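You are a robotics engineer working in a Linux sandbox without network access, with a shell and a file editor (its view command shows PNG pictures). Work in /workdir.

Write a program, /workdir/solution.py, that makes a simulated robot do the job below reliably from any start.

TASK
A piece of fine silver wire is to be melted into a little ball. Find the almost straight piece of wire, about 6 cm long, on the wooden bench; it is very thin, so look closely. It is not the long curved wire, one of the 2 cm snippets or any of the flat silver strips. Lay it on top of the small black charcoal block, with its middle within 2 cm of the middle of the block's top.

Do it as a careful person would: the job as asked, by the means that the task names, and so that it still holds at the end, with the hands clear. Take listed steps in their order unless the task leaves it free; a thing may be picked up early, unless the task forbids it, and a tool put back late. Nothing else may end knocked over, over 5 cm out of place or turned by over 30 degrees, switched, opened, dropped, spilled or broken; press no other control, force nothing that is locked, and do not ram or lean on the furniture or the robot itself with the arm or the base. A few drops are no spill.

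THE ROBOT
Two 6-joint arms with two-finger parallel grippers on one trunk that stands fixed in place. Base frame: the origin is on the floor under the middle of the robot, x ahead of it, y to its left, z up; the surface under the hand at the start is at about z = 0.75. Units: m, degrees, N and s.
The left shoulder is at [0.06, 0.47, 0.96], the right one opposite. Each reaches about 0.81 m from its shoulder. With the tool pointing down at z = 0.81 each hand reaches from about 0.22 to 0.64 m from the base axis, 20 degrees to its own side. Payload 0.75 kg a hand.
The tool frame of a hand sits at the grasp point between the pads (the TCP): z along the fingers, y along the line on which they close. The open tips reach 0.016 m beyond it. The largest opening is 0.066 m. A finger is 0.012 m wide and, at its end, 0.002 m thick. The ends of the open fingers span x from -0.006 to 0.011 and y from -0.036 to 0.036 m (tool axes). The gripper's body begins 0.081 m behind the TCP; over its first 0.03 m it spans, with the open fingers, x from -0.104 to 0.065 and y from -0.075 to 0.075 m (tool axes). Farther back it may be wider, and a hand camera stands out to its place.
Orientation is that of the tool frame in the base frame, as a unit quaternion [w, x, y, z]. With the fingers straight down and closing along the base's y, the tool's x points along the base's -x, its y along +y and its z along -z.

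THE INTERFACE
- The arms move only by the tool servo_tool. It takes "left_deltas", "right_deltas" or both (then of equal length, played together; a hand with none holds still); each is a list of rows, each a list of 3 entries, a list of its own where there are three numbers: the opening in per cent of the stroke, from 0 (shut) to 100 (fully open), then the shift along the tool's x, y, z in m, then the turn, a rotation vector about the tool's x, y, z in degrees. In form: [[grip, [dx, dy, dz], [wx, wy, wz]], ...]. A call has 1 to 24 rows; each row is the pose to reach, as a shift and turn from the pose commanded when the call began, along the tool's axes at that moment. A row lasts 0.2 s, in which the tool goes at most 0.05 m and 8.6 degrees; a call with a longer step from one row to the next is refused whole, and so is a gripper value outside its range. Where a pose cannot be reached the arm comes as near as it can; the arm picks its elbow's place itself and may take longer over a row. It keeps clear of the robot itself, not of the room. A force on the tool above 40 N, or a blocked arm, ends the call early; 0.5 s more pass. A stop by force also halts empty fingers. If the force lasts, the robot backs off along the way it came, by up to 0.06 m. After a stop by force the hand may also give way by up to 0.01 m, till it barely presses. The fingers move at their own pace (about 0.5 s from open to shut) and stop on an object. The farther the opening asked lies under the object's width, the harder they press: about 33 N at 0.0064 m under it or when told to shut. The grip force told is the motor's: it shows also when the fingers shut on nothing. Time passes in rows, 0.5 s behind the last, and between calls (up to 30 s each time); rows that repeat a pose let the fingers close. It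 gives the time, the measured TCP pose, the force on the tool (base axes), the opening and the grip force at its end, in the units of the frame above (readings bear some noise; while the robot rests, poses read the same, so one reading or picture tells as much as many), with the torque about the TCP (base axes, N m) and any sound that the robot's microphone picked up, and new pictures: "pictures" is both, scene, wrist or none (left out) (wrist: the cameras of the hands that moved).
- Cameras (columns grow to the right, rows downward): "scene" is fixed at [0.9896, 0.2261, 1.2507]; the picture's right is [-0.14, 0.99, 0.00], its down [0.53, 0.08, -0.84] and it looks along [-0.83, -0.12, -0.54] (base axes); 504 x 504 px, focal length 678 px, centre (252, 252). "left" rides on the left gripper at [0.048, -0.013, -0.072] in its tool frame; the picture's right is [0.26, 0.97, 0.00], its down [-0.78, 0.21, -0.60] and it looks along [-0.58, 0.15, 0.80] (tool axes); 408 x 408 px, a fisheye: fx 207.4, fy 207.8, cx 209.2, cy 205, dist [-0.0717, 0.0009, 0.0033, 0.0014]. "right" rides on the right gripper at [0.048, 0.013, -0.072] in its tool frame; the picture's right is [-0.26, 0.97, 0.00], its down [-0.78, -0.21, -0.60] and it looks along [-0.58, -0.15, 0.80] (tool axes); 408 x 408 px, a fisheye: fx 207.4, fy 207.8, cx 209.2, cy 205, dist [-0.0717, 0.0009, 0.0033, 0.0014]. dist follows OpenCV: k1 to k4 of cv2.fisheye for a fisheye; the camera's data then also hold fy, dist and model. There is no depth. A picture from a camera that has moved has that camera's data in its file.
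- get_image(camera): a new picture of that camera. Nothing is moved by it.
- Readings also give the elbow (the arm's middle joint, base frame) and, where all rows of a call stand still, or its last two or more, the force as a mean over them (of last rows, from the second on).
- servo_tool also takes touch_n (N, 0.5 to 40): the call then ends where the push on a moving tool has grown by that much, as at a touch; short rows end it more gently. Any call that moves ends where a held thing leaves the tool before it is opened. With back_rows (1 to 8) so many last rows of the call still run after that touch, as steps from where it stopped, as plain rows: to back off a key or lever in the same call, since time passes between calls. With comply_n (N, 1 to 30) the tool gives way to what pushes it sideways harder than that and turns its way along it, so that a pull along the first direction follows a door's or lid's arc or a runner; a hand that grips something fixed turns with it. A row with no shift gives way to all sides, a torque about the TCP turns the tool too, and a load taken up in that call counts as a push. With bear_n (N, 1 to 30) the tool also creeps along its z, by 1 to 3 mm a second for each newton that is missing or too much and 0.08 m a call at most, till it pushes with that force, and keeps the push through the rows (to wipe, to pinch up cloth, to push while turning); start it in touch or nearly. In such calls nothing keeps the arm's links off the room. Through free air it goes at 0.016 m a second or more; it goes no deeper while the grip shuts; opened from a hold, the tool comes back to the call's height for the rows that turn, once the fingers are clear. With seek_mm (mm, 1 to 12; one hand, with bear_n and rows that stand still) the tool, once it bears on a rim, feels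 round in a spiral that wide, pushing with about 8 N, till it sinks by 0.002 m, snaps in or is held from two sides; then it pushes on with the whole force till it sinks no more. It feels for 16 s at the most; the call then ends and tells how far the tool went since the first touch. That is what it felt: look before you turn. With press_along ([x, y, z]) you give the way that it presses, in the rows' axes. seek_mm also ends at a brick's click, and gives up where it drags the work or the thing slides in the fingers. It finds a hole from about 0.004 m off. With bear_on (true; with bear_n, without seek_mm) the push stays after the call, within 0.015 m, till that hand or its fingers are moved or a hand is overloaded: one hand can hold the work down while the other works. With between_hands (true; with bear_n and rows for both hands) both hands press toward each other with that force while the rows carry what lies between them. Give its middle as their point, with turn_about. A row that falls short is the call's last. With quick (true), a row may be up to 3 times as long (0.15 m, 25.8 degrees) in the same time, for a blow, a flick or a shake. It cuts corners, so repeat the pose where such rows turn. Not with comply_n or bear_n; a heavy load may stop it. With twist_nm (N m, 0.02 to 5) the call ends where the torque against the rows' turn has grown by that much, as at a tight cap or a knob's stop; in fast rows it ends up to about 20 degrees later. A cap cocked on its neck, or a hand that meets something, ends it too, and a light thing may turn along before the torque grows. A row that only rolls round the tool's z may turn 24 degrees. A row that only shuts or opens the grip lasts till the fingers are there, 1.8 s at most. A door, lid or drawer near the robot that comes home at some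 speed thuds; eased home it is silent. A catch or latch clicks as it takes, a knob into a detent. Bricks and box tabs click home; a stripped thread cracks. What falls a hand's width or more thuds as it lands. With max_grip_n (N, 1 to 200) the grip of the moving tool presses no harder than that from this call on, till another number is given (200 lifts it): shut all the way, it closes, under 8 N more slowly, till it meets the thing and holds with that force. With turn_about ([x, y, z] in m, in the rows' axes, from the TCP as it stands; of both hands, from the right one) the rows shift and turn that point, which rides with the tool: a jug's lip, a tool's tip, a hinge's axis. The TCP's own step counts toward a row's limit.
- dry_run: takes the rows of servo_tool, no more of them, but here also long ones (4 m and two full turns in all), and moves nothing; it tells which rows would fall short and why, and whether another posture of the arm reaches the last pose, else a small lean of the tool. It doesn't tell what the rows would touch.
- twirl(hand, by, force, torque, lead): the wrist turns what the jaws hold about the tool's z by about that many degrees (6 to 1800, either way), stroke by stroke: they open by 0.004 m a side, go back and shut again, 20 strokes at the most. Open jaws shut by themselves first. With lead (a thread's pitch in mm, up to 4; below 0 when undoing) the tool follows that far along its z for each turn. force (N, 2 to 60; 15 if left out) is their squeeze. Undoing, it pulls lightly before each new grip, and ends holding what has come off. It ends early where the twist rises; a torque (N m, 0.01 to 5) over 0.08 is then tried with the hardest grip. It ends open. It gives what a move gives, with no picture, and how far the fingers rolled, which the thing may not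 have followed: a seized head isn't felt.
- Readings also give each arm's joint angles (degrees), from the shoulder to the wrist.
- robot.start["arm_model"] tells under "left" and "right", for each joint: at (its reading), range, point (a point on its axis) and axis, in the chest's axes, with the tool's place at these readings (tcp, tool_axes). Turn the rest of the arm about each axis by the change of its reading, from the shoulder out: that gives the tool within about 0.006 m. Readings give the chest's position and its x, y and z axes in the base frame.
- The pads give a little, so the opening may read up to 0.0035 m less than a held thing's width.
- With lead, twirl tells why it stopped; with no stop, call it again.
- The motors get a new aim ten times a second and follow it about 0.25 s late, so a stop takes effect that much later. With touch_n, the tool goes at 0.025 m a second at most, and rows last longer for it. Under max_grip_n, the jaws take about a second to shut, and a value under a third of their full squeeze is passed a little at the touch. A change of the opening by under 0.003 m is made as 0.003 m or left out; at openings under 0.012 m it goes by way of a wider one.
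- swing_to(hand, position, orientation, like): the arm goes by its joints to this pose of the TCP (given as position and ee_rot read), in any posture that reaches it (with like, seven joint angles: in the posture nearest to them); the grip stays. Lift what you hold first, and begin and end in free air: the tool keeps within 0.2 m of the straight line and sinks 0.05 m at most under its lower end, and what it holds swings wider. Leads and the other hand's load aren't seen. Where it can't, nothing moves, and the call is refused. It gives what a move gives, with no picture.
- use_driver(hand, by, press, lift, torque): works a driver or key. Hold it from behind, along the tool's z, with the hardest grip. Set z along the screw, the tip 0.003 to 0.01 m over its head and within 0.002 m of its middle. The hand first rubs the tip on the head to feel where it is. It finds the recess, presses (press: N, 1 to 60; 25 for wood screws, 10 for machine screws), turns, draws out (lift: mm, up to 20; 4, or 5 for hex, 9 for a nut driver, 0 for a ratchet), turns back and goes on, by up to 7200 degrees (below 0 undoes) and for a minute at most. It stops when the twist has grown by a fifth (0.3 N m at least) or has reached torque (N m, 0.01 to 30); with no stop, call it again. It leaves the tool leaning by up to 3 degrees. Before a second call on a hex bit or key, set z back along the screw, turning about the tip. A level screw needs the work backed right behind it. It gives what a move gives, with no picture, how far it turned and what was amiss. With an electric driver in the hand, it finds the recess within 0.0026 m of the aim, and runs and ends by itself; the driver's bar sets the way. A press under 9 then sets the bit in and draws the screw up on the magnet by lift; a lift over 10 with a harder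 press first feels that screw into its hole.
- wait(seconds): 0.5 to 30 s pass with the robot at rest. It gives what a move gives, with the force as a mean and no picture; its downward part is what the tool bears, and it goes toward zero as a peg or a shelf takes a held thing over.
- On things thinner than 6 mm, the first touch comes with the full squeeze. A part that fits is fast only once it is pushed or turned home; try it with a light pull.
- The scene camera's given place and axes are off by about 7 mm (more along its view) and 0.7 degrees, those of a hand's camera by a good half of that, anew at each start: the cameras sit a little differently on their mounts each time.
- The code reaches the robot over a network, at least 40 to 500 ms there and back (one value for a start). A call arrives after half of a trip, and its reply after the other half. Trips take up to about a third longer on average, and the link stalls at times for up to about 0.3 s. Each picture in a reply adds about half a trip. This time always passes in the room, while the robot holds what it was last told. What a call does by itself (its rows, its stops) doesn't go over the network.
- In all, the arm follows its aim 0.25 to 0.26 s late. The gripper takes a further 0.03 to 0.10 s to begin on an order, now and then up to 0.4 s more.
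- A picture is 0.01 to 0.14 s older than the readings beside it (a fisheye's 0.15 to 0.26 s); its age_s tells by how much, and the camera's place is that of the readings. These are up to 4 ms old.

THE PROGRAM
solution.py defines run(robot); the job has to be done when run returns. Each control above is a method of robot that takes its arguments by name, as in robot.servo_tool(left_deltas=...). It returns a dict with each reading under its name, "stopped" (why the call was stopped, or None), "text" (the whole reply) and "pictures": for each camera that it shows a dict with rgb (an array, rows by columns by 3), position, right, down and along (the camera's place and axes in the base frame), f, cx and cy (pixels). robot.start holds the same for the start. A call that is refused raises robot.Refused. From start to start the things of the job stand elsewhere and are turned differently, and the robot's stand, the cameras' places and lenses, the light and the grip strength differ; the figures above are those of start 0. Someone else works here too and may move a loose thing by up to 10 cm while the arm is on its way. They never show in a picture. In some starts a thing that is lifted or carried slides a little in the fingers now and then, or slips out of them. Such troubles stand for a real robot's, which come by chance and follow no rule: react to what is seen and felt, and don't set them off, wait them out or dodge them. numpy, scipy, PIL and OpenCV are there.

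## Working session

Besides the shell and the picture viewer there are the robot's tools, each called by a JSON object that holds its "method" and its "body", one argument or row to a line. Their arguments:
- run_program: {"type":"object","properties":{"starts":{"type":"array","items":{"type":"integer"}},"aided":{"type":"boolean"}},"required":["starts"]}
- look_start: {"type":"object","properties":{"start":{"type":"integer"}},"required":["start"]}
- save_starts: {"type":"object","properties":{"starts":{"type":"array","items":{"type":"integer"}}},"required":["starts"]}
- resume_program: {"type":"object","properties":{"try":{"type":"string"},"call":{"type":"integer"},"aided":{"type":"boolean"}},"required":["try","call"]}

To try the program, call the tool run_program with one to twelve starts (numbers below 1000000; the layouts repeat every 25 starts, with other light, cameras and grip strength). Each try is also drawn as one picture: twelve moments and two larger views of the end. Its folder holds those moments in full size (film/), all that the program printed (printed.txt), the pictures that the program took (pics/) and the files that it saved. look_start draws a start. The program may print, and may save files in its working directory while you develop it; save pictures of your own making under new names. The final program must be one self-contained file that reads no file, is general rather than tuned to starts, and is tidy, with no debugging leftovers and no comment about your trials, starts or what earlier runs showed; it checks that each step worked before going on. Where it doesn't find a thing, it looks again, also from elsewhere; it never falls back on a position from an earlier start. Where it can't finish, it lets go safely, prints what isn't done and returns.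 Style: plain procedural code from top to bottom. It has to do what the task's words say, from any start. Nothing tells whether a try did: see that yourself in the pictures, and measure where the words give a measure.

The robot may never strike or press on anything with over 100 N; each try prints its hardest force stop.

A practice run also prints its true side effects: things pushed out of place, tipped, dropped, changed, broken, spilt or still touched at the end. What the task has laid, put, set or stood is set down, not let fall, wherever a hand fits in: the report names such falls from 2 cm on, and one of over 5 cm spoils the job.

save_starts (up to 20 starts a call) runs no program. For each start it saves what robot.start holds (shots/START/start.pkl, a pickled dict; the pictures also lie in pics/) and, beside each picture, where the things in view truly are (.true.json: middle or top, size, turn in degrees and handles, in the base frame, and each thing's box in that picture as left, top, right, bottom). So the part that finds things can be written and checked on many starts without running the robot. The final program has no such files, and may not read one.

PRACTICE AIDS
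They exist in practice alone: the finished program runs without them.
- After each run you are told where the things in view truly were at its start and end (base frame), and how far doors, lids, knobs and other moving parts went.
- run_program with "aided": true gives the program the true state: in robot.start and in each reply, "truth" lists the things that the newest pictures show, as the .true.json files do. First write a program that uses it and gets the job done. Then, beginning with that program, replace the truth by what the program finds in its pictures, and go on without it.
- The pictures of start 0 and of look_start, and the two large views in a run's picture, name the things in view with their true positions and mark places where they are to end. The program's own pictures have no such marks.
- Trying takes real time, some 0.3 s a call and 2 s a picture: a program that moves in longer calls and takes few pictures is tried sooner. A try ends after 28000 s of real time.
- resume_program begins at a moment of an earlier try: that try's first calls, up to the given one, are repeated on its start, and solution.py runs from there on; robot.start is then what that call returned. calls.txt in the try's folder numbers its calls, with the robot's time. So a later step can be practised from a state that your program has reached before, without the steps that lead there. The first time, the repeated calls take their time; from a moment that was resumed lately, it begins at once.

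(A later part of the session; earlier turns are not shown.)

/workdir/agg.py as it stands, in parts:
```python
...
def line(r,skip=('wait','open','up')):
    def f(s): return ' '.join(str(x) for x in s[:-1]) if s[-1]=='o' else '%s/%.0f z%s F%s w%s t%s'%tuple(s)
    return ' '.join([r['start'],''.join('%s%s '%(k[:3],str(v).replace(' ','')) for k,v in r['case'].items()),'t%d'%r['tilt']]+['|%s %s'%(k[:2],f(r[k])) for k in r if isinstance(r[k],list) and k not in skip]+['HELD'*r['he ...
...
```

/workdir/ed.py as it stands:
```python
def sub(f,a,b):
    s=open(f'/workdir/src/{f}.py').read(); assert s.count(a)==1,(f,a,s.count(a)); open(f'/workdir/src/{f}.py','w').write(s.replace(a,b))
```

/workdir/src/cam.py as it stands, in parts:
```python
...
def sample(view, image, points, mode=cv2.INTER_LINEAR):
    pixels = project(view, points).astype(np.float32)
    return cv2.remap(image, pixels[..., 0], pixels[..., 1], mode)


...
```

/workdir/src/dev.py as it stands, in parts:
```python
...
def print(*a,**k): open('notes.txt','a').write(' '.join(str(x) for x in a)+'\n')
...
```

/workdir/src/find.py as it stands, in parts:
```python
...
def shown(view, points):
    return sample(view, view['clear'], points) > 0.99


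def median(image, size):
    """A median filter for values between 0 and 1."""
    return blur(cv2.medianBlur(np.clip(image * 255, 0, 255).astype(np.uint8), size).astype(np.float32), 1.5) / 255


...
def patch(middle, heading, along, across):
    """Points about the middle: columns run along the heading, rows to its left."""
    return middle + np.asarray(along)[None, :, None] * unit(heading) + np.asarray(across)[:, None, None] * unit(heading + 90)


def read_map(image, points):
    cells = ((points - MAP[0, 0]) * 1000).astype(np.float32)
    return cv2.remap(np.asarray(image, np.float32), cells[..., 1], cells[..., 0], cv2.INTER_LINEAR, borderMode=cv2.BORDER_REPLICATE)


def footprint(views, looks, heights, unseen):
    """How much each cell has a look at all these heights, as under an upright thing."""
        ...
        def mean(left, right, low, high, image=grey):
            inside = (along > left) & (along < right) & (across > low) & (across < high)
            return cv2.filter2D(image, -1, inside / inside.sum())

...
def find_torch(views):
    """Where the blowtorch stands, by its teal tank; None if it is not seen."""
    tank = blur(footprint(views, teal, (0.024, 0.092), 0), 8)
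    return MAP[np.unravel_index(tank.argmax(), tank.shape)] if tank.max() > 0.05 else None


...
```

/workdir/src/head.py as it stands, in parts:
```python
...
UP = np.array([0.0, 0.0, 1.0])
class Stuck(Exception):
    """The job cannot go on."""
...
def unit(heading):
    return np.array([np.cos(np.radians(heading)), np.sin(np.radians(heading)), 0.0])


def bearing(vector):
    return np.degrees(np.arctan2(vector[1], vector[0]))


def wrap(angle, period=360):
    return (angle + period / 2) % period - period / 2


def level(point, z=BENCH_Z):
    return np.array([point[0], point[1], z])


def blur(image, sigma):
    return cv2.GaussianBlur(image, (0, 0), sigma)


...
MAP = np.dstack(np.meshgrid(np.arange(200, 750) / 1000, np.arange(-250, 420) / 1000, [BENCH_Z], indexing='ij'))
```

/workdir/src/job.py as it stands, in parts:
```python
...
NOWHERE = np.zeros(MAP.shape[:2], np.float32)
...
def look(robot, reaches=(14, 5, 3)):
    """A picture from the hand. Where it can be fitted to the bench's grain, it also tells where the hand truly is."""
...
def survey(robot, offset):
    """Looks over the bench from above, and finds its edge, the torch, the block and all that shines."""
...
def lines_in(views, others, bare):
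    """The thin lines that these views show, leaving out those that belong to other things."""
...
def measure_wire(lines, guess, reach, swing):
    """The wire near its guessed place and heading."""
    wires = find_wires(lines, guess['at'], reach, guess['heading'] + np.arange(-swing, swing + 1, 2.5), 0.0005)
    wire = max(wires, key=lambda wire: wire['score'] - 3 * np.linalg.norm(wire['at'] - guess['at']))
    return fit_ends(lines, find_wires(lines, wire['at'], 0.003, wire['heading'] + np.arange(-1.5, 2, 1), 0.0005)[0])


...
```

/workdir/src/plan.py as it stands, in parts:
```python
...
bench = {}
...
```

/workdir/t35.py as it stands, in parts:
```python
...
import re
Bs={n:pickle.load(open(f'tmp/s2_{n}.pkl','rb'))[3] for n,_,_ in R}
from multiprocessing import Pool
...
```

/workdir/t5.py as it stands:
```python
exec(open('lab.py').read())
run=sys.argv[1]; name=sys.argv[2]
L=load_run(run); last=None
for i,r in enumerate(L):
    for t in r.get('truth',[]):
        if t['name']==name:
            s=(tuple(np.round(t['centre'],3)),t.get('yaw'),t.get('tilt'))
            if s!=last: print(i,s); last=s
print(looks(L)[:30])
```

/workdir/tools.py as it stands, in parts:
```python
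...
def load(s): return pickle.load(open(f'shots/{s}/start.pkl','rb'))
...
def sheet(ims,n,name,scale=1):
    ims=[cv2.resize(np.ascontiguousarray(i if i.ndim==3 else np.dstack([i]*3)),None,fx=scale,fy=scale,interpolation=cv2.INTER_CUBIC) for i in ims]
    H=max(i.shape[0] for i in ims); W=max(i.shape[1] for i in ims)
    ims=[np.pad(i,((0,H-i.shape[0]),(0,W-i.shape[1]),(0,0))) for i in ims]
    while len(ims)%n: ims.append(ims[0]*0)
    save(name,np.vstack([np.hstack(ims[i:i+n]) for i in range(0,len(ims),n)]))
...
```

View /workdir/o.png

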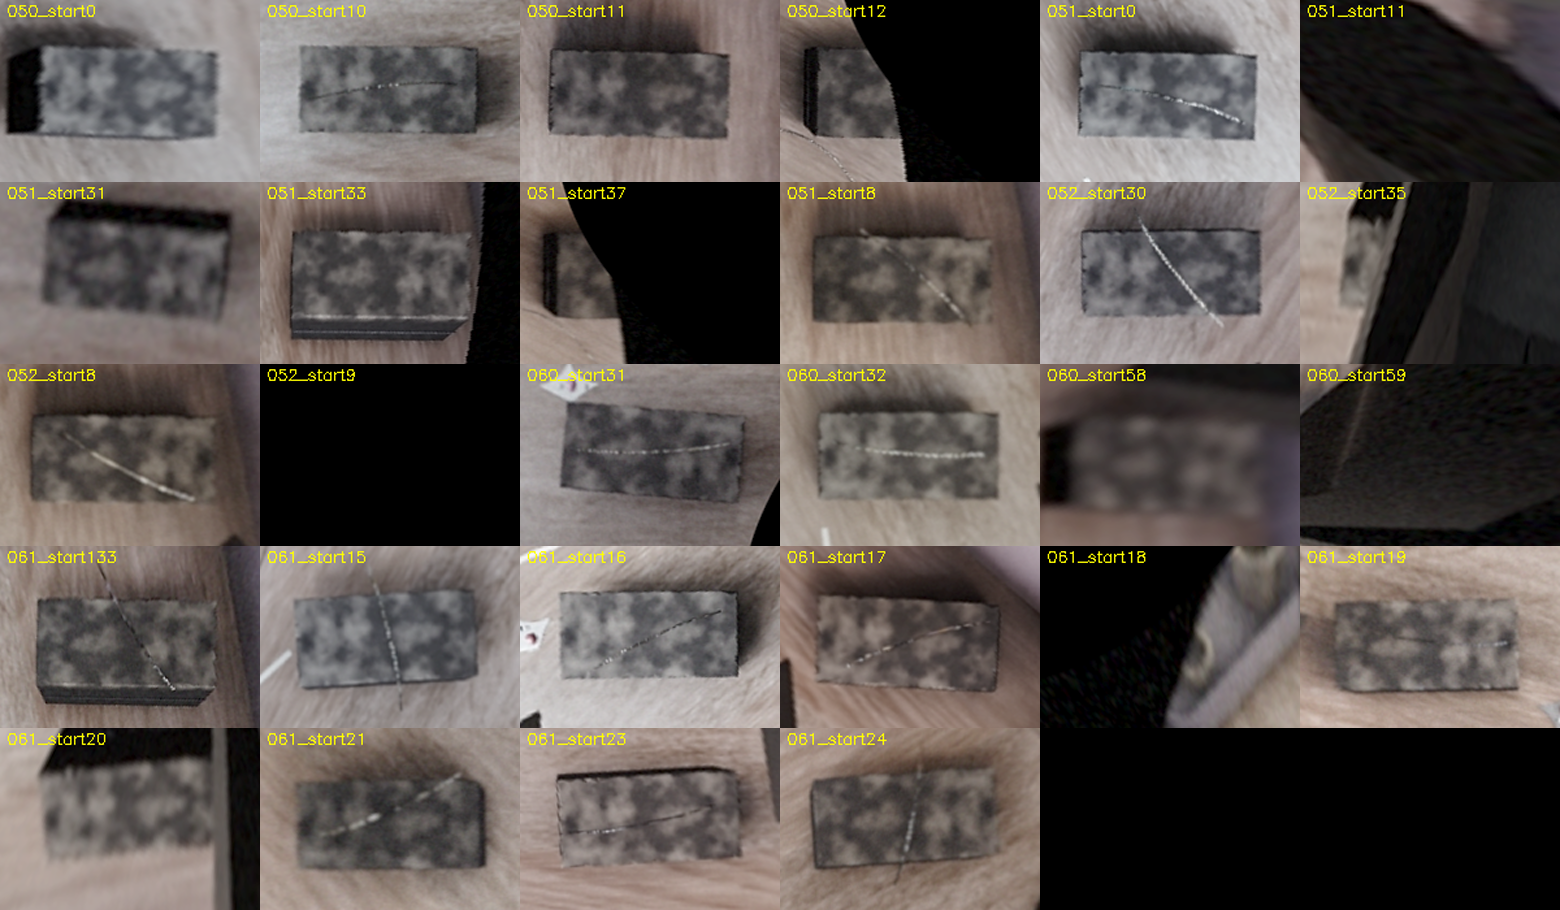

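```bash
cd /workdir; cat > e1.py <<'E'
from ed import sub
sub('job','''            wire = measure_wire(lines_in(views, NOWHERE, NOWHERE + 1), laid, 0.022, 35)
''','''            wires = [measure_wire(lines_in(some, NOWHERE, NOWHERE + 1), laid, 0.012, 35) for some in (views, views[-1:])]
            wire = max(wires, key=lambda wire: wire['score'])
''')
sub('job','''        survey(robot, np.array(offset))
''','''        survey(robot, np.array(offset))
        if bench['block']['score'] < 0.2:
            continue
''')
sub('job',"raise Stuck('the short wire was not found on the bench')","raise Stuck('the short wire and the block were not both found on the bench')")
E
python3 e1.py; cat > t37.py <<'E'
exec(open('lab.py').read())
ims=[]
for n in (22,9,19):
    n,scene,views,B=pickle.load(open(f'tmp/s2_{n}.pkl','rb'))
    t=find_torch(views); print(n,t)
    for v in [scene]+views[:7]:
        P=patch(t+0.123*UP,90,np.arange(-100,100)*0.001,np.arange(-100,100)*0.001)[:,::-1]
        im=(255*(sample(v,v['rgb'],P,cv2.INTER_CUBIC)/255.)**0.7).astype('u1').copy(); cv2.circle(im,(100,100),22,(255,0,0),1);cv2.circle(im,(100,100),63,(255,0,0),1)
        ims.append(im)
sheet(ims,8,'o.png')
E
python3 t37.py; python3 t5.py 060_start59 'blowtorch' | head -5
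```

```text
22 [0.579 0.035 0.75 ]
9 [ 0.58  -0.027  0.75 ]
19 [ 0.644 -0.02   0.75 ]
[7, 11, 15, 19, 22, 26, 29, 33, 39, 41, 43, 45, 48, 50, 63, 65, 78, 90, 104, 117, 130, 148, 161, 179, 192, 207, 222, 240, 252, 266]
```

View /workdir/o.png

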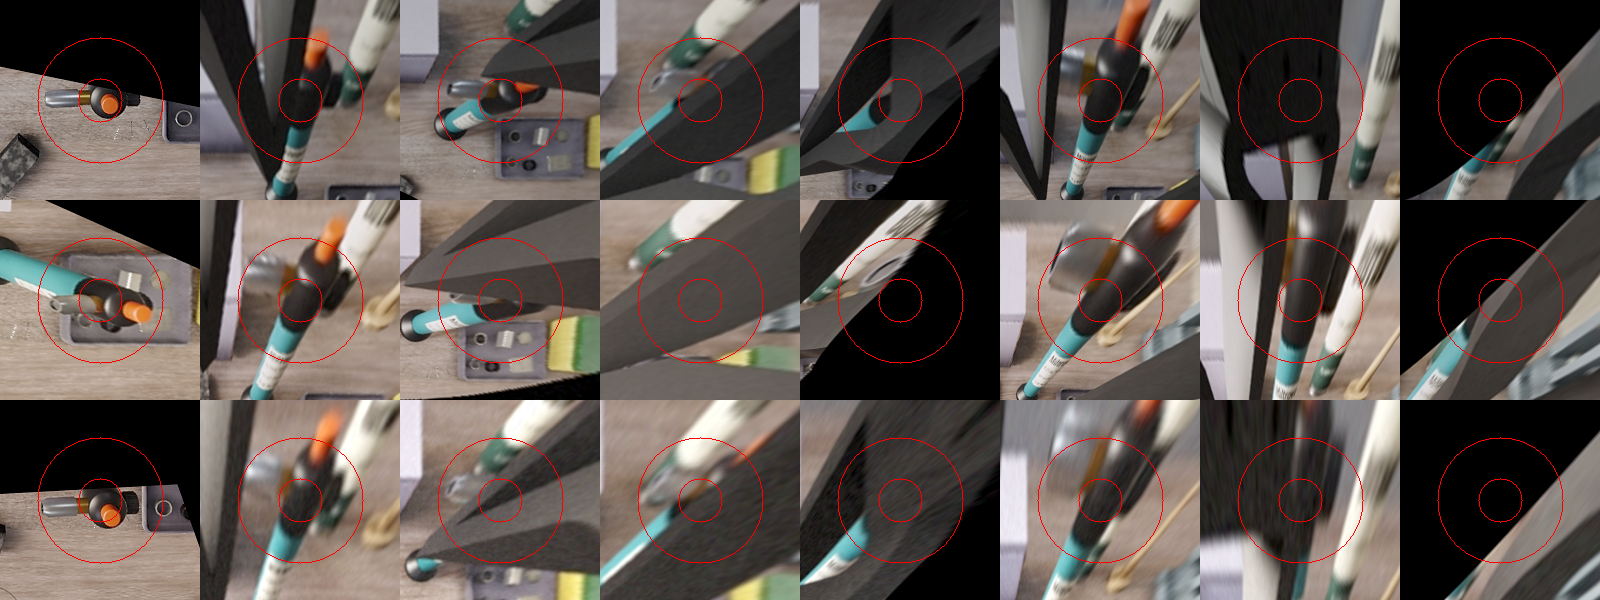

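```bash
cd /workdir; python3 - <<'E'
import json,glob
for s in sorted(glob.glob('shots/*'),key=lambda s:int(s.split('/')[1]))[:60]:
    for t in json.load(open(s+'/pics/000_scene.true.json'))['things']:
        if 'torch' in t['name']: print(s,{k:v for k,v in t.items() if k not in('name','box')})
E
cat > t37.py <<'E'
exec(open('lab.py').read())
ims=[]
for n,off in ((9,(-1,-4)),(34,(0,4)),(22,(1,1)),(20,(0,1))):
    n,scene,views,B=pickle.load(open(f'tmp/s2_{n}.pkl','rb'))
    t=find_torch(views); t=level([0.585,round((t[1]+0.075)/0.05)*0.05-0.075])+np.r_[off,0]/1000
    for v in [views[0],views[4]]:
        y,z=np.meshgrid(np.arange(90,-60,-0.5)/1000,np.arange(180,-10,-0.5)/1000)
        P=t+np.dstack([y*0,y,z])
        im=(255*(sample(v,v['rgb'],P,cv2.INTER_CUBIC)/255.)**0.6).astype('u1').copy()
        for k in range(0,181,20): cv2.line(im,(0,360-2*k),(12,360-2*k),(255,0,0),1); cv2.putText(im,str(k),(14,364-2*k),0,0.35,(255,255,0),1)
        for k in range(-40,81,20): cv2.line(im,(180-2*k,0),(180-2*k,380 if k==0 else 10),(255,0,0),1)
        ims.append(im)
sheet(ims,4,'o.png')
E
python3 t37.py
```

```text
shots/0 {'centre': [0.585, -0.075, 0.897], 'handles': [[0.585, -0.075, 0.902]], 'moves': 'slides', 'axis': [0.0, 0.0, -1.0], 'now': -0.0, 'shut_open': [0.0, 0.005]}
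shots/0 {'centre': [0.585, -0.1, 0.875], 'handles': [[0.585, -0.101, 0.875]], 'moves': 'turns', 'axis': [0.0, -1.0, 0.0], 'pivot': [0.585, -0.094, 0.875], 'now': 0.0, 'shut_open': [0.0, 120.0]}
shots/0 {'centre': [0.585, -0.059, 0.821], 'size': [0.093, 0.062, 0.143], 'yaw': -90.0, 'tilt': 0, 'foot_top_z': [0.75, 0.893]}
shots/1 {'centre': [0.585, -0.075, 0.897], 'handles': [[0.585, -0.075, 0.902]], 'moves': 'slides', 'axis': [0.0, 0.0, -1.0], 'now': -0.0, 'shut_open': [0.0, 0.005]}
shots/1 {'centre': [0.585, -0.1, 0.875], 'handles': [[0.585, -0.102, 0.875]], 'moves': 'turns', 'axis': [0.0, -1.0, 0.0], 'pivot': [0.585, -0.094, 0.875], 'now': 0.0, 'shut_open': [0.0, 120.0]}
shots/1 {'centre': [0.585, -0.059, 0.821], 'size': [0.093, 0.062, 0.143], 'yaw': -90.0, 'tilt': 0, 'foot_top_z': [0.75, 0.893]}
shots/2 {'centre': [0.585, -0.075, 0.897], 'handles': [[0.585, -0.075, 0.902]], 'moves': 'slides', 'axis': [0.0, 0.0, -1.0], 'now': -0.0, 'shut_open': [0.0, 0.005]}
shots/3 {'centre': [0.585, -0.075, 0.897], 'handles': [[0.585, -0.075, 0.902]], 'moves': 'slides', 'axis': [0.0, 0.0, -1.0], 'now': -0.0, 'shut_open': [0.0, 0.005]}
shots/3 {'centre': [0.585, -0.1, 0.875], 'handles': [[0.585, -0.102, 0.875]], 'moves': 'turns', 'axis': [0.0, -1.0, 0.0], 'pivot': [0.585, -0.094, 0.875], 'now': 0.0, 'shut_open': [0.0, 120.0]}
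shots/6 {'centre': [0.585, -0.075, 0.897], 'handles': [[0.585, -0.075, 0.902]], 'moves': 'slides', 'axis': [0.0, 0.0, -1.0], 'now': -0.0, 'shut_open': [0.0, 0.005]}
shots/6 {'centre': [0.585, -0.1, 0.875], 'handles': [[0.585, -0.101, 0.875]], 'moves': 'turns', 'axis': [0.0, -1.0, 0.0], 'pivot': [0.585, -0.094, 0.875], 'now': 0.0, 'shut_open': [0.0, 120.0]}
shots/8 {'centre': [0.585, -0.075, 0.897], 'handles': [[0.585, -0.075, 0.902]], 'moves': 'slides', 'axis': [0.0, 0.0, -1.0], 'now': -0.0, 'shut_open': [0.0, 0.005]}
shots/8 {'centre': [0.585, -0.1, 0.875], 'handles': [[0.585, -0.101, 0.875]], 'moves': 'turns', 'axis': [0.0, -1.0, 0.0], 'pivot': [0.585, -0.094, 0.875], 'now': 0.0, 'shut_open': [0.0, 120.0]}
shots/8 {'centre': [0.585, -0.059, 0.821], 'size': [0.093, 0.062, 0.143], 'yaw': -90.0, 'tilt': 0, 'foot_top_z': [0.75, 0.893]}
shots/9 {'centre': [0.585, -0.05, 0.875], 'handles': [[0.585, -0.052, 0.875]], 'moves': 'turns', 'axis': [0.0, -1.0, 0.0], 'pivot': [0.585, -0.044, 0.875], 'now': 0.0, 'shut_open': [0.0, 120.0]}
shots/9 {'centre': [0.585, -0.025, 0.897], 'handles': [[0.585, -0.025, 0.902]], 'moves': 'slides', 'axis': [0.0, 0.0, -1.0], 'now': -0.0, 'shut_open': [0.0, 0.005]}
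shots/9 {'centre': [0.585, -0.009, 0.821], 'size': [0.093, 0.062, 0.143], 'yaw': -90.0, 'tilt': 0, 'foot_top_z': [0.75, 0.893]}
shots/10 {'centre': [0.585, -0.025, 0.897], 'handles': [[0.585, -0.025, 0.902]], 'moves': 'slides', 'axis': [0.0, 0.0, -1.0], 'now': -0.0, 'shut_open': [0.0, 0.005]}
shots/10 {'centre': [0.585, -0.05, 0.875], 'handles': [[0.585, -0.052, 0.875]], 'moves': 'turns', 'axis': [0.0, -1.0, 0.0], 'pivot': [0.585, -0.044, 0.875], 'now': 0.0, 'shut_open': [0.0, 120.0]}
shots/10 {'centre': [0.585, -0.009, 0.821], 'size': [0.093, 0.062, 0.143], 'yaw': -90.0, 'tilt': 0, 'foot_top_z': [0.75, 0.893]}
shots/11 {'centre': [0.585, -0.075, 0.897], 'handles': [[0.585, -0.075, 0.902]], 'moves': 'slides', 'axis': [0.0, 0.0, -1.0], 'now': -0.0, 'shut_open': [0.0, 0.005]}
shots/11 {'centre': [0.585, -0.1, 0.875], 'handles': [[0.585, -0.101, 0.875]], 'moves': 'turns', 'axis': [0.0, -1.0, 0.0], 'pivot': [0.585, -0.094, 0.875], 'now': 0.0, 'shut_open': [0.0, 120.0]}
shots/12 {'centre': [0.585, -0.025, 0.897], 'handles': [[0.585, -0.025, 0.902]], 'moves': 'slides', 'axis': [0.0, 0.0, -1.0], 'now': -0.0, 'shut_open': [0.0, 0.005]}
shots/12 {'centre': [0.585, -0.05, 0.875], 'handles': [[0.585, -0.052, 0.875]], 'moves': 'turns', 'axis': [0.0, -1.0, 0.0], 'pivot': [0.585, -0.044, 0.875], 'now': 0.0, 'shut_open': [0.0, 120.0]}
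shots/13 {'centre': [0.635, -0.025, 0.897], 'handles': [[0.635, -0.025, 0.902]], 'moves': 'slides', 'axis': [0.0, 0.0, -1.0], 'now': -0.0, 'shut_open': [0.0, 0.005]}
shots/13 {'centre': [0.635, -0.05, 0.875], 'handles': [[0.635, -0.051, 0.875]], 'moves': 'turns', 'axis': [0.0, -1.0, 0.0], 'pivot': [0.635, -0.044, 0.875], 'now': 0.0, 'shut_open': [0.0, 120.0]}
shots/14 {'centre': [0.585, -0.075, 0.897], 'handles': [[0.585, -0.075, 0.902]], 'moves': 'slides', 'axis': [0.0, 0.0, -1.0], 'now': -0.0, 'shut_open': [0.0, 0.005]}
shots/14 {'centre': [0.585, -0.1, 0.875], 'handles': [[0.585, -0.102, 0.875]], 'moves': 'turns', 'axis': [0.0, -1.0, 0.0], 'pivot': [0.585, -0.094, 0.875], 'now': 0.0, 'shut_open': [0.0, 120.0]}
shots/14 {'centre': [0.585, -0.059, 0.821], 'size': [0.093, 0.062, 0.143], 'yaw': -90.0, 'tilt': 0, 'foot_top_z': [0.75, 0.893]}
```

View /workdir/o.png

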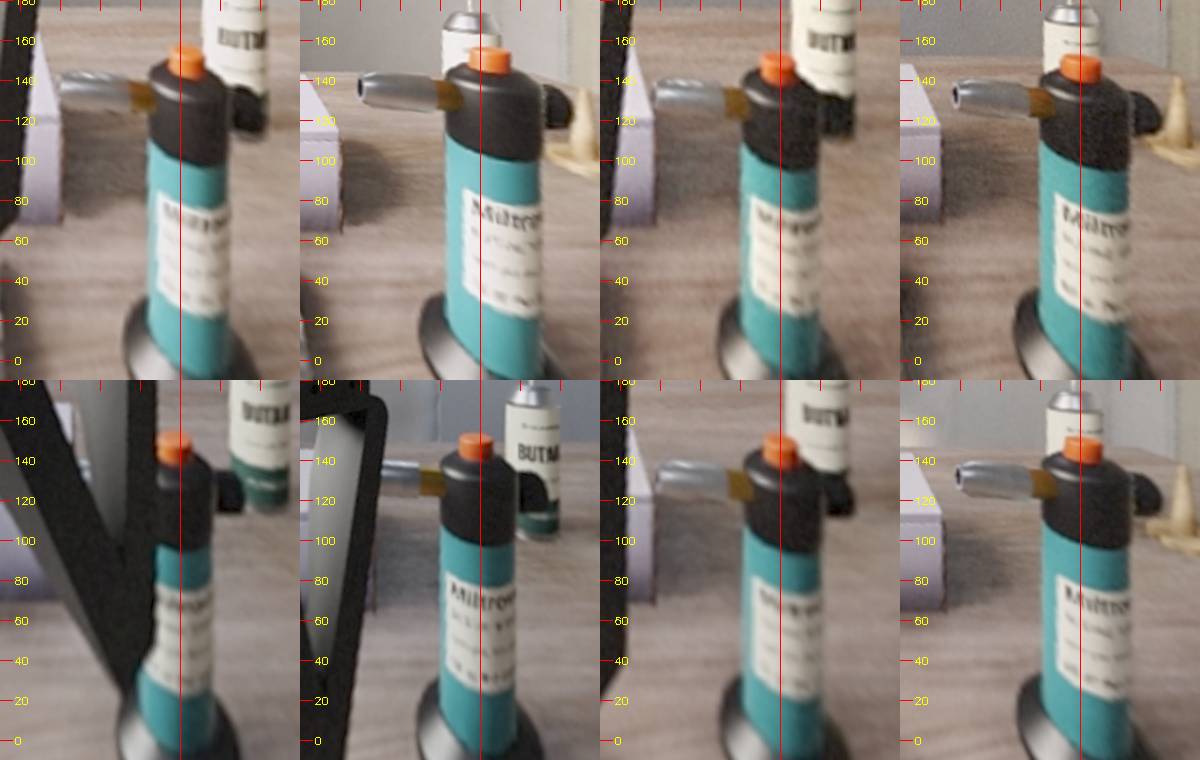

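```bash
cd /workdir; cat > t38.py <<'E'
exec(open('lab.py').read())
from multiprocessing import Pool
OFF={0:(-4,0),8:(7,-6),9:(-1,-4),10:(3,3),11:(0,3),12:(8,-6),15:(-1,-4),16:(-4,2),17:(-3,-3),18:(6,-4),19:(10,4),20:(0,1),21:(8,-8),22:(1,1),23:(2,6),24:(5,2),30:(3,1),31:(-2,2),32:(-4,-3),33:(8,0),34:(0,4),35:(4,9),37:(0,-4),58:(7,0),59:(0,5),84:(-2,5),133:(3,-1)}
def one(f):
    n,scene,views,B=pickle.load(open(f,'rb'))
    t=find_torch(views); T=level([round((t[0]+0.004-OFF[n][0]/1000-0.585)/0.05)*0.05+0.585,round((t[1]+0.075)/0.05)*0.05-0.075])+np.r_[OFF[n],0]/1000
    col=lambda p:np.median([sample(v,v['colour'],p[None,None])[0,0] for v in views if shown(v,p[None,None])[0,0]],0)
    orange=lambda c:(c[...,1]>0.6)&(c[...,2]<0.0)
    brass=lambda c:(c[...,1]>0.3)&(c[...,2]>0.07)
    o=''
    for vs in (views,views[:3]+[scene]):
        tank=blur(footprint(vs,teal,(0.024,0.092),0),8); but=blur(footprint(vs,orange,(0.148,),0),3)
        S=tank*(but+0.1); t2=MAP[np.unravel_index(S.argmax(),S.shape)]
        neck=blur(footprint(vs,brass,(0.129,),0),2)
        hs=np.arange(-180,180,5); s=read_map(neck,np.array([[t2+0.024*unit(h) for h in hs]]))[0]
        o+=' | new %s but %.2f  h %d s %.2f opp %.2f'%(np.round((t2-T)[:2]*1000),read_map(but,t2[None,None])[0,0],hs[s.argmax()],s.max(),s[np.abs(wrap(hs-90))>60].max())
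    return n,'%3d old %s or %s br %s'%(n,np.round((t-T)[:2]*1000),np.round(col(T+0.148*UP),2),np.round(col(T+[0,0.024,0.129]),2))+o
with Pool(2) as p: R=sorted(p.map(one,glob.glob('tmp/s2_*.pkl')),key=lambda r:r[0])
for r in R: print(r[1])
E
time python3 t38.py
```

```text
  0 old [-6.  5.] or [-0.43  1.27  0.03] br [-1.62  0.5   0.11] | new [-7. -2.] but 0.42  h 90 s 0.88 opp 0.10 | new [-16.   4.] but 0.57  h 45 s 0.90 opp 0.31
  8 old [-6.  5.] or [-0.34  1.14  0.05] br [-0.7   0.04  0.03] | new [-14.   4.] but 0.43  h 25 s 0.38 opp 0.38 | new [-8.  3.] but 0.81  h 90 s 0.84 opp 0.03
  9 old [-4.  2.] or [-0.25  1.03  0.03] br [-0.93  0.39  0.05] | new [-11.  -1.] but 0.67  h 75 s 0.84 opp 0.54 | new [5. 2.] but 0.26  h -125 s 0.57 opp 0.57
 10 old [-6.  7.] or [-0.54  1.67  0.08] br [-1.53  1.25  0.27] | new [-14.   5.] but 0.66  h 40 s 0.95 opp 0.53 | new [ 5. 12.] but 0.28  h -110 s 0.55 opp 0.55
 11 old [-3.  7.] or [-0.67  1.76  0.02] br [-1.71  1.09  0.2 ] | new [4. 0.] but 0.73  h 110 s 0.92 opp 0.13 | new [ 8. 10.] but 0.41  h -130 s 0.71 opp 0.71
 12 old [1. 7.] or [-1.53  2.43 -0.2 ] br [-1.53  1.32  0.26] | new [0. 5.] but 0.97  h 20 s 0.56 opp 0.56 | new [-1.  5.] but 0.97  h 40 s 0.82 opp 0.20
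 15 old [-9.  7.] or [-0.27  1.21 -0.07] br [-1.46  1.3   0.31] | new [-10.   3.] but 0.92  h 50 s 0.99 opp 0.28 | new [-7.  6.] but 0.91  h 35 s 0.11 opp 0.02
 16 old [-8.  7.] or [-0.45  1.46  0.15] br [-1.84  1.52  0.39] | new [-14.   1.] but 0.57  h 55 s 0.99 opp 0.04 | new [-14.   1.] but 0.62  h 70 s 0.39 opp 0.00
 17 old [-5.  6.] or [-0.32  1.49  0.08] br [-1.07  0.66  0.09] | new [-13.   2.] but 0.49  h 40 s 0.86 opp 0.65 | new [ 2. -7.] but 0.71  h 85 s 0.31 opp 0.25
 18 old [-5.  4.] or [-0.67  1.68  0.06] br [-1.17  1.24  0.25] | new [-10.  -0.] but 0.76  h 50 s 0.99 opp 0.51 | new [9. 4.] but 0.36  h -120 s 0.60 opp 0.60
 19 old [-1.  1.] or [-0.39  1.33  0.02] br [-1.05  0.6   0.04] | new [-6. -1.] but 0.80  h 45 s 0.90 opp 0.44 | new [-9.  2.] but 0.28  h 65 s 0.58 opp 0.25
 20 old [-7.  7.] or [-0.39  1.34  0.01] br [-1.13  0.72  0.14] | new [-12.   2.] but 0.64  h 85 s 0.91 opp 0.47 | new [ 3. -4.] but 0.90  h 95 s 0.57 opp 0.04
 21 old [-2.  8.] or [-0.91  1.64 -0.17] br [-1.47  1.28  0.21] | new [-4.  5.] but 0.95  h 25 s 0.97 opp 0.97 | new [-4.  5.] but 0.95  h 100 s 0.00 opp 0.00
 22 old [-7.  9.] or [-0.74  1.58 -0.09] br [-1.52  0.98  0.17] | new [-7.  2.] but 0.84  h 50 s 0.93 opp 0.02 | new [-10.   4.] but 0.43  h 65 s 0.72 opp 0.00
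 23 old [-4.  4.] or [-0.59  1.66  0.06] br [-1.43  1.41  0.29] | new [-13.   3.] but 0.60  h 45 s 0.98 opp 0.40 | new [-8.  1.] but 0.50  h 75 s 0.98 opp 0.00
 24 old [-3.  7.] or [-0.92  2.06 -0.01] br [-1.55  1.2   0.21] | new [-9.  3.] but 0.81  h 40 s 0.89 opp 0.69 | new [7. 4.] but 0.61  h -135 s 0.59 opp 0.59
 30 old [-6.  5.] or [-0.38  1.31 -0.02] br [-1.46  1.26  0.24] | new [-3.  2.] but 0.89  h 105 s 0.94 opp 0.00 | new [-5.  3.] but 0.89  h 65 s 0.70 opp 0.00
 31 old [-3.  3.] or [-0.11  1.35 -0.01] br [-0.89  0.21  0.04] | new [0. 2.] but 0.78  h 110 s 0.69 opp 0.19 | new [-9.  2.] but 0.86  h 85 s 0.47 opp 0.04
 32 old [-7.  6.] or [-0.6   1.5  -0.05] br [-1.27  1.35  0.3 ] | new [-12.   2.] but 0.84  h 45 s 0.90 opp 0.15 | new [ 8. -0.] but 0.74  h 120 s 0.91 opp 0.39
 33 old [-6.  5.] or [-0.37  1.29  0.01] br [-1.07  0.52  0.1 ] | new [-16.   7.] but 0.58  h 30 s 0.62 opp 0.62 | new [-6. -5.] but 0.57  h -115 s 0.79 opp 0.79
 34 old [-7.  6.] or [-0.57  1.6  -0.03] br [-1.27  1.13  0.22] | new [-13.   3.] but 0.71  h 40 s 0.92 opp 0.54 | new [ 6. -1.] but 0.80  h 110 s 0.99 opp 0.34
 35 old [-4.  3.] or [-0.76  1.78 -0.05] br [-1.28  0.82  0.14] | new [-7.  2.] but 0.89  h 35 s 0.80 opp 0.71 | new [-3. -5.] but 0.81  h 85 s 0.84 opp 0.00
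 37 old [-6.  8.] or [-0.53  1.34 -0.11] br [-1.14  1.16  0.25] | new [-5.  6.] but 0.93  h 105 s 0.56 opp 0.14 | new [-4.  7.] but 0.91  h 55 s 0.12 opp 0.05
 58 old [-2.  4.] or [-0.75  1.85 -0.08] br [-1.37  0.56  0.03] | new [-2.  3.] but 0.98  h 105 s 0.41 opp 0.27 | new [-5.  4.] but 0.94  h 80 s 0.83 opp 0.00
 59 old [-7.  9.] or [-0.5   1.45 -0.05] br [-1.74  1.02  0.26] | new [-5.  3.] but 0.89  h 105 s 0.94 opp 0.02 | new [4. 1.] but 0.74  h 115 s 0.96 opp 0.37
 84 old [-6.  8.] or [-0.53  1.37 -0.02] br [-1.3   1.22  0.23] | new [-14.   5.] but 0.66  h 35 s 0.90 opp 0.59 | new [7. 7.] but 0.42  h -130 s 0.68 opp 0.68
133 old [-4.  6.] or [-0.6   1.65 -0.02] br [-1.47  0.85  0.18] | new [-9.  3.] but 0.72  h 90 s 0.90 opp 0.40 | new [ 5. -1.] but 0.88  h 105 s 0.90 opp 0.00
real	1m7.699s
user	1m47.438s
sys	0m13.399s
```

```bash
cd /workdir; python3 - <<'E'
s=open('t38.py').read()
a=s.index("    orange="); b=s.index("with Pool")
s=s[:a]+'''    brass=lambda c:(c[...,1]>0.45)&(c[...,2]>0.13*c[...,1])&(c[...,0]<-0.7)
    o=''
    for vs in (views,views[:3]+[scene],views[:3]):
        t2=find_torch(vs); 
        if t2 is None: o+=' | none'; continue
        t2=t2+0.008*unit(bearing(t2-np.mean([v['at'] for v in vs if v is not scene],0)))
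        hs=np.arange(-180,180,5); P=np.array([[t2+r*unit(h)+0.129*UP for h in hs] for r in (0.021,0.024,0.027)])
        # every view that shows brass votes
        s=sum(sample(v,brass(v['colour']).astype('f4'),P).mean(0)*shown(v,P).all(0) for v in vs)
        s=ndimage.gaussian_filter1d(s,2,mode='wrap')
        o+=' | %s  h %d s %.2f opp %.2f'%(np.round((t2-T)[:2]*1000),hs[s.argmax()],s.max(),s[np.abs(wrap(hs-90))>60].max())
    return n,'%3d'%n+o
'''+s[b:]
open('t38.py','w').write(s)
E
time python3 t38.py
```

```text
  0 | [-1. -1.]  h 100 s 2.10 opp 0.12 | [-3. -2.]  h 95 s 0.82 opp 0.00 | [-3. -2.]  h 95 s 0.82 opp 0.00
  8 | [-1. -1.]  h 100 s 0.84 opp 0.03 | [-4.  0.]  h 85 s 0.79 opp 0.02 | [-4.  0.]  h 95 s 0.44 opp 0.02
  9 | [ 2. -4.]  h 100 s 1.56 opp 0.62 | [ 5. -1.]  h 110 s 0.79 opp 0.00 | [-1. -1.]  h 95 s 0.74 opp 0.05
 10 | [0. 2.]  h 105 s 1.62 opp 0.01 | [10.  6.]  h 130 s 0.90 opp 0.18 | [-3.  1.]  h 85 s 0.95 opp 0.00
 11 | [2. 1.]  h 105 s 2.24 opp 0.14 | [10.  5.]  h 125 s 0.82 opp 0.40 | [0. 2.]  h 105 s 0.62 opp 0.00
 12 | [7. 2.]  h 105 s 1.11 opp 0.04 | [6. 3.]  h 105 s 0.58 opp 0.00 | [6. 3.]  h 105 s 0.58 opp 0.00
 15 | [-2.  3.]  h 80 s 0.67 opp 0.04 | [-0.  5.]  h -180 s 0.00 opp 0.00 | [-2.  3.]  h -180 s 0.00 opp 0.00
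 16 | [-1.  2.]  h 105 s 1.00 opp 0.12 | [-1.  4.]  h 105 s 0.01 opp 0.00 | [-1.  4.]  h 105 s 0.01 opp 0.00
 17 | [1. 0.]  h 105 s 1.20 opp 0.31 | [-1.  0.]  h 90 s 0.67 opp 0.00 | [-1.  2.]  h 100 s 0.47 opp 0.00
 18 | [ 2. -0.]  h 45 s 0.83 opp 0.38 | [12.  3.]  h 145 s 0.33 opp 0.19 | [2. 1.]  h -180 s 0.00 opp 0.00
 19 | [ 6. -3.]  h 100 s 1.23 opp 0.08 | [ 3. -2.]  h 100 s 0.97 opp 0.00 | [ 3. -2.]  h 65 s 0.55 opp 0.00
 20 | [-1.  2.]  h 110 s 1.56 opp 0.00 | [10. -8.]  h 105 s 0.46 opp 0.00 | [-2.  3.]  h 105 s 0.76 opp 0.00
 21 | [5. 4.]  h 115 s 0.33 opp 0.02 | [5. 5.]  h -180 s 0.00 opp 0.00 | [5. 5.]  h -180 s 0.00 opp 0.00
 22 | [-0.  5.]  h 105 s 0.87 opp 0.02 | [1. 7.]  h 105 s 0.35 opp 0.00 | [1. 7.]  h 110 s 0.07 opp 0.00
 23 | [ 3. -0.]  h 100 s 1.64 opp 0.15 | [ 1. -1.]  h 90 s 1.33 opp 0.00 | [ 1. -1.]  h 85 s 0.96 opp 0.00
 24 | [3. 2.]  h 105 s 0.92 opp 0.14 | [7. 4.]  h 120 s 0.58 opp 0.02 | [1. 2.]  h 100 s 0.48 opp 0.00
 30 | [ 0. -0.]  h 100 s 1.70 opp 0.00 | [-1.  1.]  h 95 s 0.96 opp 0.00 | [-2. -0.]  h 90 s 0.94 opp 0.00
 31 | [ 2. -3.]  h 105 s 2.21 opp 0.01 | [ 0. -2.]  h 100 s 0.68 opp 0.00 | [ 0. -2.]  h 100 s 0.68 opp 0.00
 32 | [0. 2.]  h 65 s 0.74 opp 0.03 | [6. 3.]  h 125 s 0.58 opp 0.02 | [0. 3.]  h 105 s 0.03 opp 0.00
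 33 | [-1. -1.]  h 100 s 2.36 opp 0.10 | [-3. -5.]  h 85 s 0.98 opp 0.13 | [-3.  0.]  h 100 s 0.79 opp 0.07
 34 | [-1.  1.]  h 100 s 1.41 opp 0.27 | [4. 1.]  h 105 s 1.49 opp 0.01 | [-3. -0.]  h 75 s 0.89 opp 0.00
 35 | [ 2. -2.]  h 100 s 1.66 opp 0.30 | [ 1. -5.]  h 85 s 1.25 opp 0.00 | [-1. -2.]  h 80 s 0.91 opp 0.01
 37 | [-0.  3.]  h 105 s 1.39 opp 0.00 | [5. 7.]  h 125 s 0.54 opp 0.04 | [-2.  4.]  h 100 s 0.61 opp 0.00
 58 | [ 4. -2.]  h 100 s 1.59 opp 0.12 | [-2. -2.]  h 85 s 0.58 opp 0.00 | [ 1. -1.]  h 95 s 0.27 opp 0.00
 59 | [-1.  4.]  h 110 s 1.50 opp 0.00 | [2. 4.]  h 115 s 1.24 opp 0.01 | [-3.  5.]  h 105 s 0.67 opp 0.00
 84 | [-0.  3.]  h 105 s 1.25 opp 0.00 | [7. 5.]  h 125 s 0.92 opp 0.04 | [-2.  4.]  h 100 s 0.52 opp 0.00
133 | [1. 0.]  h 105 s 2.34 opp 0.23 | [14. -6.]  h 115 s 0.41 opp 0.00 | [-2.  0.]  h 100 s 0.82 opp 0.00
real	0m45.122s
user	1m14.381s
sys	0m7.132s
```

```bash
cd /workdir; python3 - <<'E'
s=open('t38.py').read()
a=s.index("    brass="); b=s.index("with Pool")
s=s[:a]+'''    brass=lambda c:(c[...,1]>0.45)&(c[...,2]>0.13*c[...,1])&(c[...,0]<-0.7)
    steel=lambda c:(c[...,1]<-0.12)&(c[...,0]>-1.0)&(np.abs(c[...,2])<0.08)
    o=''
    for vs in (views,views[:3]):
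        t2=find_torch(vs); 
        if t2 is None: o+=' | none'; continue
        t2=t2+0.008*unit(bearing(t2-np.mean([v['at'] for v in vs if v is not scene],0)))
        hs=np.arange(-180,180,5)
        def vote(look,radii,z=0.13):
            P=np.array([[t2+r*unit(h)+z*UP for h in hs] for r in radii])
            w=np.array([shown(v,P).all(0)/np.linalg.norm(v['at']-P[0,0])**2 for v in vs+[scene]])
            return (w*np.array([sample(v,look(v['colour']).astype('f4'),P).mean(0) for v in vs+[scene]])).sum(0)/np.maximum(w.sum(0),1e-6)
        b=vote(brass,(0.022,0.025)); st=vote(steel,(0.034,0.04,0.046,0.052)); wood=vote(lambda c:(np.abs(c)<[0.5,0.12,0.06]).all(2),(0.034,0.04,0.046,0.052))
        o+=' |'
        for s in (st,ndimage.gaussian_filter1d(b,4,mode='wrap')*st,ndimage.gaussian_filter1d(b,4,mode='wrap')*(st-wood)):
            s=ndimage.gaussian_filter1d(s,1.5,mode='wrap')
            o+='  h %d s %.2f opp %.2f'%(hs[s.argmax()],s.max(),s[np.abs(wrap(hs-90))>40].max())
    return n,'%3d'%n+o
'''+s[b:]
open('t38.py','w').write(s)
E
time python3 t38.py
```

```text
  0 |  h 75 s 0.47 opp 0.25  h 80 s 0.21 opp 0.05  h 80 s 0.19 opp -0.00 |  h 80 s 0.57 opp 0.00  h 80 s 0.33 opp 0.00  h 85 s 0.31 opp 0.00
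  8 |  h 80 s 0.20 opp 0.15  h 80 s 0.03 opp 0.00  h -130 s 0.00 opp 0.00 |  h 80 s 0.32 opp 0.27  h 80 s 0.13 opp 0.00  h -130 s 0.00 opp 0.00
  9 |  h 65 s 0.43 opp 0.20  h 70 s 0.10 opp 0.02  h 70 s 0.10 opp 0.01 |  h 65 s 0.59 opp 0.52  h 70 s 0.27 opp 0.05  h 70 s 0.26 opp 0.04
 10 |  h 75 s 0.75 opp 0.03  h 80 s 0.40 opp 0.01  h 80 s 0.38 opp -0.00 |  h 80 s 0.80 opp 0.07  h 80 s 0.57 opp 0.00  h 80 s 0.53 opp 0.00
 11 |  h 80 s 0.59 opp 0.28  h 80 s 0.26 opp 0.05  h 85 s 0.25 opp -0.00 |  h 80 s 0.67 opp 0.25  h 85 s 0.27 opp 0.00  h 85 s 0.26 opp 0.00
 12 |  h 65 s 0.99 opp 0.64  h 75 s 0.17 opp 0.03  h 75 s 0.17 opp 0.02 |  h 175 s 0.38 opp 0.38  h 105 s 0.03 opp 0.03  h 150 s 0.01 opp 0.01
 15 |  h 90 s 0.64 opp 0.23  h 90 s 0.43 opp 0.07  h 90 s 0.36 opp 0.00 |  h 90 s 0.65 opp 0.43  h -180 s 0.00 opp 0.00  h -180 s 0.00 opp 0.00
 16 |  h 75 s 0.93 opp 0.27  h 75 s 0.82 opp 0.06  h 75 s 0.81 opp 0.01 |  h -175 s 0.57 opp 0.57  h 95 s 0.00 opp 0.00  h 90 s 0.00 opp 0.00
 17 |  h 80 s 0.53 opp 0.23  h 80 s 0.15 opp 0.01  h 85 s 0.12 opp 0.00 |  h 75 s 0.79 opp 0.55  h 80 s 0.30 opp 0.01  h 80 s 0.26 opp 0.00
 18 |  h 55 s 0.57 opp 0.36  h 55 s 0.43 opp 0.25  h 60 s 0.24 opp 0.00 |  h -170 s 0.40 opp 0.40  h 90 s 0.01 opp 0.00  h 70 s 0.00 opp 0.00
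 19 |  h 75 s 0.66 opp 0.41  h 80 s 0.29 opp 0.05  h 80 s 0.27 opp 0.02 |  h 80 s 0.60 opp 0.56  h 80 s 0.28 opp 0.04  h 75 s 0.22 opp 0.00
 20 |  h 75 s 0.91 opp 0.21  h 85 s 0.27 opp 0.02  h 85 s 0.26 opp 0.01 |  h 80 s 0.87 opp 0.37  h 85 s 0.38 opp 0.03  h 85 s 0.35 opp 0.02
 21 |  h 65 s 0.92 opp 0.25  h 75 s 0.04 opp 0.01  h 70 s 0.03 opp 0.01 |  h 155 s 0.50 opp 0.50  h -180 s 0.00 opp 0.00  h -180 s 0.00 opp 0.00
 22 |  h 85 s 0.80 opp 0.16  h 85 s 0.37 opp 0.02  h 85 s 0.33 opp 0.00 |  h 90 s 0.78 opp 0.25  h 90 s 0.03 opp 0.01  h 90 s 0.03 opp 0.00
 23 |  h 75 s 0.85 opp 0.36  h 80 s 0.51 opp 0.09  h 80 s 0.48 opp 0.01 |  h 80 s 0.83 opp 0.27  h 80 s 0.49 opp 0.01  h 85 s 0.45 opp 0.00
 24 |  h 70 s 0.74 opp 0.31  h 80 s 0.15 opp 0.01  h 80 s 0.15 opp 0.00 |  h 75 s 0.91 opp 0.23  h 80 s 0.38 opp 0.01  h 80 s 0.37 opp 0.00
 30 |  h 85 s 0.92 opp 0.29  h 85 s 0.46 opp 0.00  h 85 s 0.44 opp 0.00 |  h 85 s 0.87 opp 0.00  h 85 s 0.53 opp 0.00  h 85 s 0.49 opp -0.00
 31 |  h 75 s 0.54 opp 0.16  h 80 s 0.15 opp 0.00  h 75 s 0.03 opp -0.00 |  h 75 s 0.77 opp 0.03  h 80 s 0.19 opp 0.01  h 75 s 0.13 opp 0.00
 32 |  h 85 s 0.75 opp 0.16  h 85 s 0.32 opp 0.02  h 85 s 0.25 opp 0.00 |  h 85 s 0.76 opp 0.32  h 90 s 0.02 opp 0.01  h 85 s 0.02 opp 0.00
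 33 |  h 75 s 0.55 opp 0.16  h 80 s 0.26 opp 0.03  h 80 s 0.14 opp -0.00 |  h 80 s 0.37 opp 0.33  h 85 s 0.19 opp 0.00  h 80 s 0.07 opp 0.00
 34 |  h 75 s 0.76 opp 0.17  h 80 s 0.41 opp 0.01  h 80 s 0.41 opp -0.00 |  h 75 s 0.90 opp 0.62  h 75 s 0.67 opp 0.01  h 80 s 0.65 opp -0.00
 35 |  h 75 s 0.89 opp 0.33  h 80 s 0.51 opp 0.10  h 80 s 0.48 opp 0.00 |  h 80 s 0.85 opp 0.19  h 80 s 0.55 opp 0.02  h 80 s 0.48 opp 0.00
 37 |  h 70 s 0.44 opp 0.24  h 80 s 0.11 opp 0.03  h 70 s 0.05 opp 0.02 |  h -170 s 0.38 opp 0.38  h 90 s 0.15 opp 0.03  h 145 s 0.02 opp 0.02
 58 |  h 80 s 0.86 opp 0.47  h 85 s 0.32 opp 0.08  h 85 s 0.30 opp 0.02 |  h 80 s 0.82 opp 0.03  h 85 s 0.14 opp 0.00  h 85 s 0.13 opp 0.00
 59 |  h 80 s 0.79 opp 0.26  h 85 s 0.26 opp 0.01  h 85 s 0.26 opp 0.00 |  h 80 s 0.93 opp 0.43  h 85 s 0.38 opp 0.02  h 85 s 0.37 opp 0.01
 84 |  h 75 s 0.23 opp 0.12  h 80 s 0.06 opp 0.01  h 150 s 0.00 opp 0.00 |  h 170 s 0.42 opp 0.42  h 80 s 0.12 opp 0.01  h 150 s 0.00 opp 0.00
133 |  h 80 s 0.91 opp 0.29  h 85 s 0.43 opp 0.06  h 85 s 0.42 opp -0.00 |  h 80 s 0.87 opp 0.01  h 80 s 0.40 opp 0.00  h 85 s 0.38 opp 0.00
real	0m32.661s
user	0m54.588s
sys	0m5.254s
```

```bash
cd /workdir; python3 - <<'E'
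s=open('t38.py').read()
a=s.index("        b=vote("); b=s.index("    return n,")
s=s[:a]+'''        b=vote(brass,(0.022,0.025))
        o+=' |'
        for z in (0.134,0.137):
            st=vote(steel,(0.034,0.04,0.046,0.052),z)
            s=ndimage.gaussian_filter1d(b,4,mode='wrap')*st
            s=ndimage.gaussian_filter1d(s,1,mode='wrap')
            k=hs[s>=0.7*s.max()-0.01]
            o+='  h %d s %.2f [%d %d]'%(hs[s.argmax()],s.max(),k.min(),k.max())
'''+s[b:]
open('t38.py','w').write(s)
E
time python3 t38.py
```

```text
  0 |  h 90 s 0.19 [85 100]  h 95 s 0.20 [90 100] |  h 85 s 0.32 [80 95]  h 95 s 0.24 [90 100]
  8 |  h 85 s 0.04 [80 95]  h 95 s 0.02 [80 105] |  h 90 s 0.16 [80 95]  h 90 s 0.14 [85 95]
  9 |  h 80 s 0.19 [75 85]  h 85 s 0.16 [80 95] |  h 80 s 0.35 [70 85]  h 85 s 0.36 [75 90]
 10 |  h 90 s 0.57 [80 95]  h 95 s 0.49 [90 100] |  h 90 s 0.66 [80 95]  h 95 s 0.58 [90 100]
 11 |  h 95 s 0.26 [85 100]  h 100 s 0.20 [90 110] |  h 95 s 0.29 [85 100]  h 95 s 0.24 [90 100]
 12 |  h 90 s 0.35 [80 95]  h 100 s 0.41 [85 105] |  h 140 s 0.04 [135 150]  h 110 s 0.05 [105 145]
 15 |  h 95 s 0.44 [90 100]  h 95 s 0.45 [90 105] |  h -180 s 0.00 [-180 175]  h -180 s 0.00 [-180 175]
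 16 |  h 85 s 0.86 [75 90]  h 90 s 0.75 [85 100] |  h 105 s 0.00 [-180 175]  h 115 s 0.00 [-180 175]
 17 |  h 90 s 0.22 [85 95]  h 95 s 0.17 [90 100] |  h 90 s 0.39 [80 95]  h 95 s 0.36 [85 100]
 18 |  h 90 s 0.26 [60 95]  h 100 s 0.30 [90 105] |  h 90 s 0.01 [-180 175]  h 90 s 0.01 [-180 175]
 19 |  h 95 s 0.54 [85 100]  h 95 s 0.56 [85 105] |  h 90 s 0.42 [80 95]  h 95 s 0.43 [85 100]
 20 |  h 95 s 0.44 [85 100]  h 100 s 0.47 [90 105] |  h 90 s 0.47 [80 100]  h 95 s 0.50 [85 105]
 21 |  h 90 s 0.12 [80 95]  h 95 s 0.17 [85 100] |  h -180 s 0.00 [-180 175]  h -180 s 0.00 [-180 175]
 22 |  h 90 s 0.44 [85 95]  h 90 s 0.44 [85 100] |  h 95 s 0.04 [85 100]  h 95 s 0.04 [85 105]
 23 |  h 90 s 0.65 [75 95]  h 90 s 0.65 [80 105] |  h 85 s 0.60 [80 95]  h 90 s 0.59 [85 100]
 24 |  h 90 s 0.25 [80 95]  h 95 s 0.28 [85 100] |  h 90 s 0.45 [75 95]  h 90 s 0.47 [85 100]
 30 |  h 95 s 0.57 [85 100]  h 100 s 0.45 [90 105] |  h 90 s 0.61 [85 95]  h 95 s 0.48 [90 100]
 31 |  h 90 s 0.18 [80 95]  h 95 s 0.16 [90 100] |  h 90 s 0.25 [80 95]  h 95 s 0.26 [90 100]
 32 |  h 90 s 0.37 [85 95]  h 95 s 0.36 [85 100] |  h 95 s 0.03 [80 100]  h 95 s 0.04 [85 105]
 33 |  h 90 s 0.27 [85 95]  h 95 s 0.20 [90 105] |  h 90 s 0.27 [85 95]  h 95 s 0.19 [90 100]
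 34 |  h 90 s 0.50 [80 95]  h 95 s 0.39 [85 100] |  h 85 s 0.77 [75 90]  h 90 s 0.66 [80 95]
 35 |  h 90 s 0.66 [75 95]  h 90 s 0.66 [80 100] |  h 85 s 0.63 [75 95]  h 85 s 0.62 [80 95]
 37 |  h 85 s 0.18 [80 90]  h 90 s 0.16 [85 95] |  h 90 s 0.14 [85 95]  h 85 s 0.10 [80 90]
 58 |  h 95 s 0.39 [80 100]  h 100 s 0.31 [90 110] |  h 90 s 0.18 [85 100]  h 95 s 0.15 [85 105]
 59 |  h 95 s 0.31 [80 100]  h 90 s 0.37 [85 100] |  h 90 s 0.50 [80 100]  h 95 s 0.53 [85 105]
 84 |  h 85 s 0.05 [80 90]  h 90 s 0.06 [85 95] |  h 85 s 0.16 [80 90]  h 90 s 0.14 [85 95]
133 |  h 95 s 0.53 [85 100]  h 100 s 0.43 [90 110] |  h 90 s 0.50 [80 95]  h 95 s 0.42 [85 100]
real	0m40.485s
user	1m6.008s
sys	0m6.589s
```

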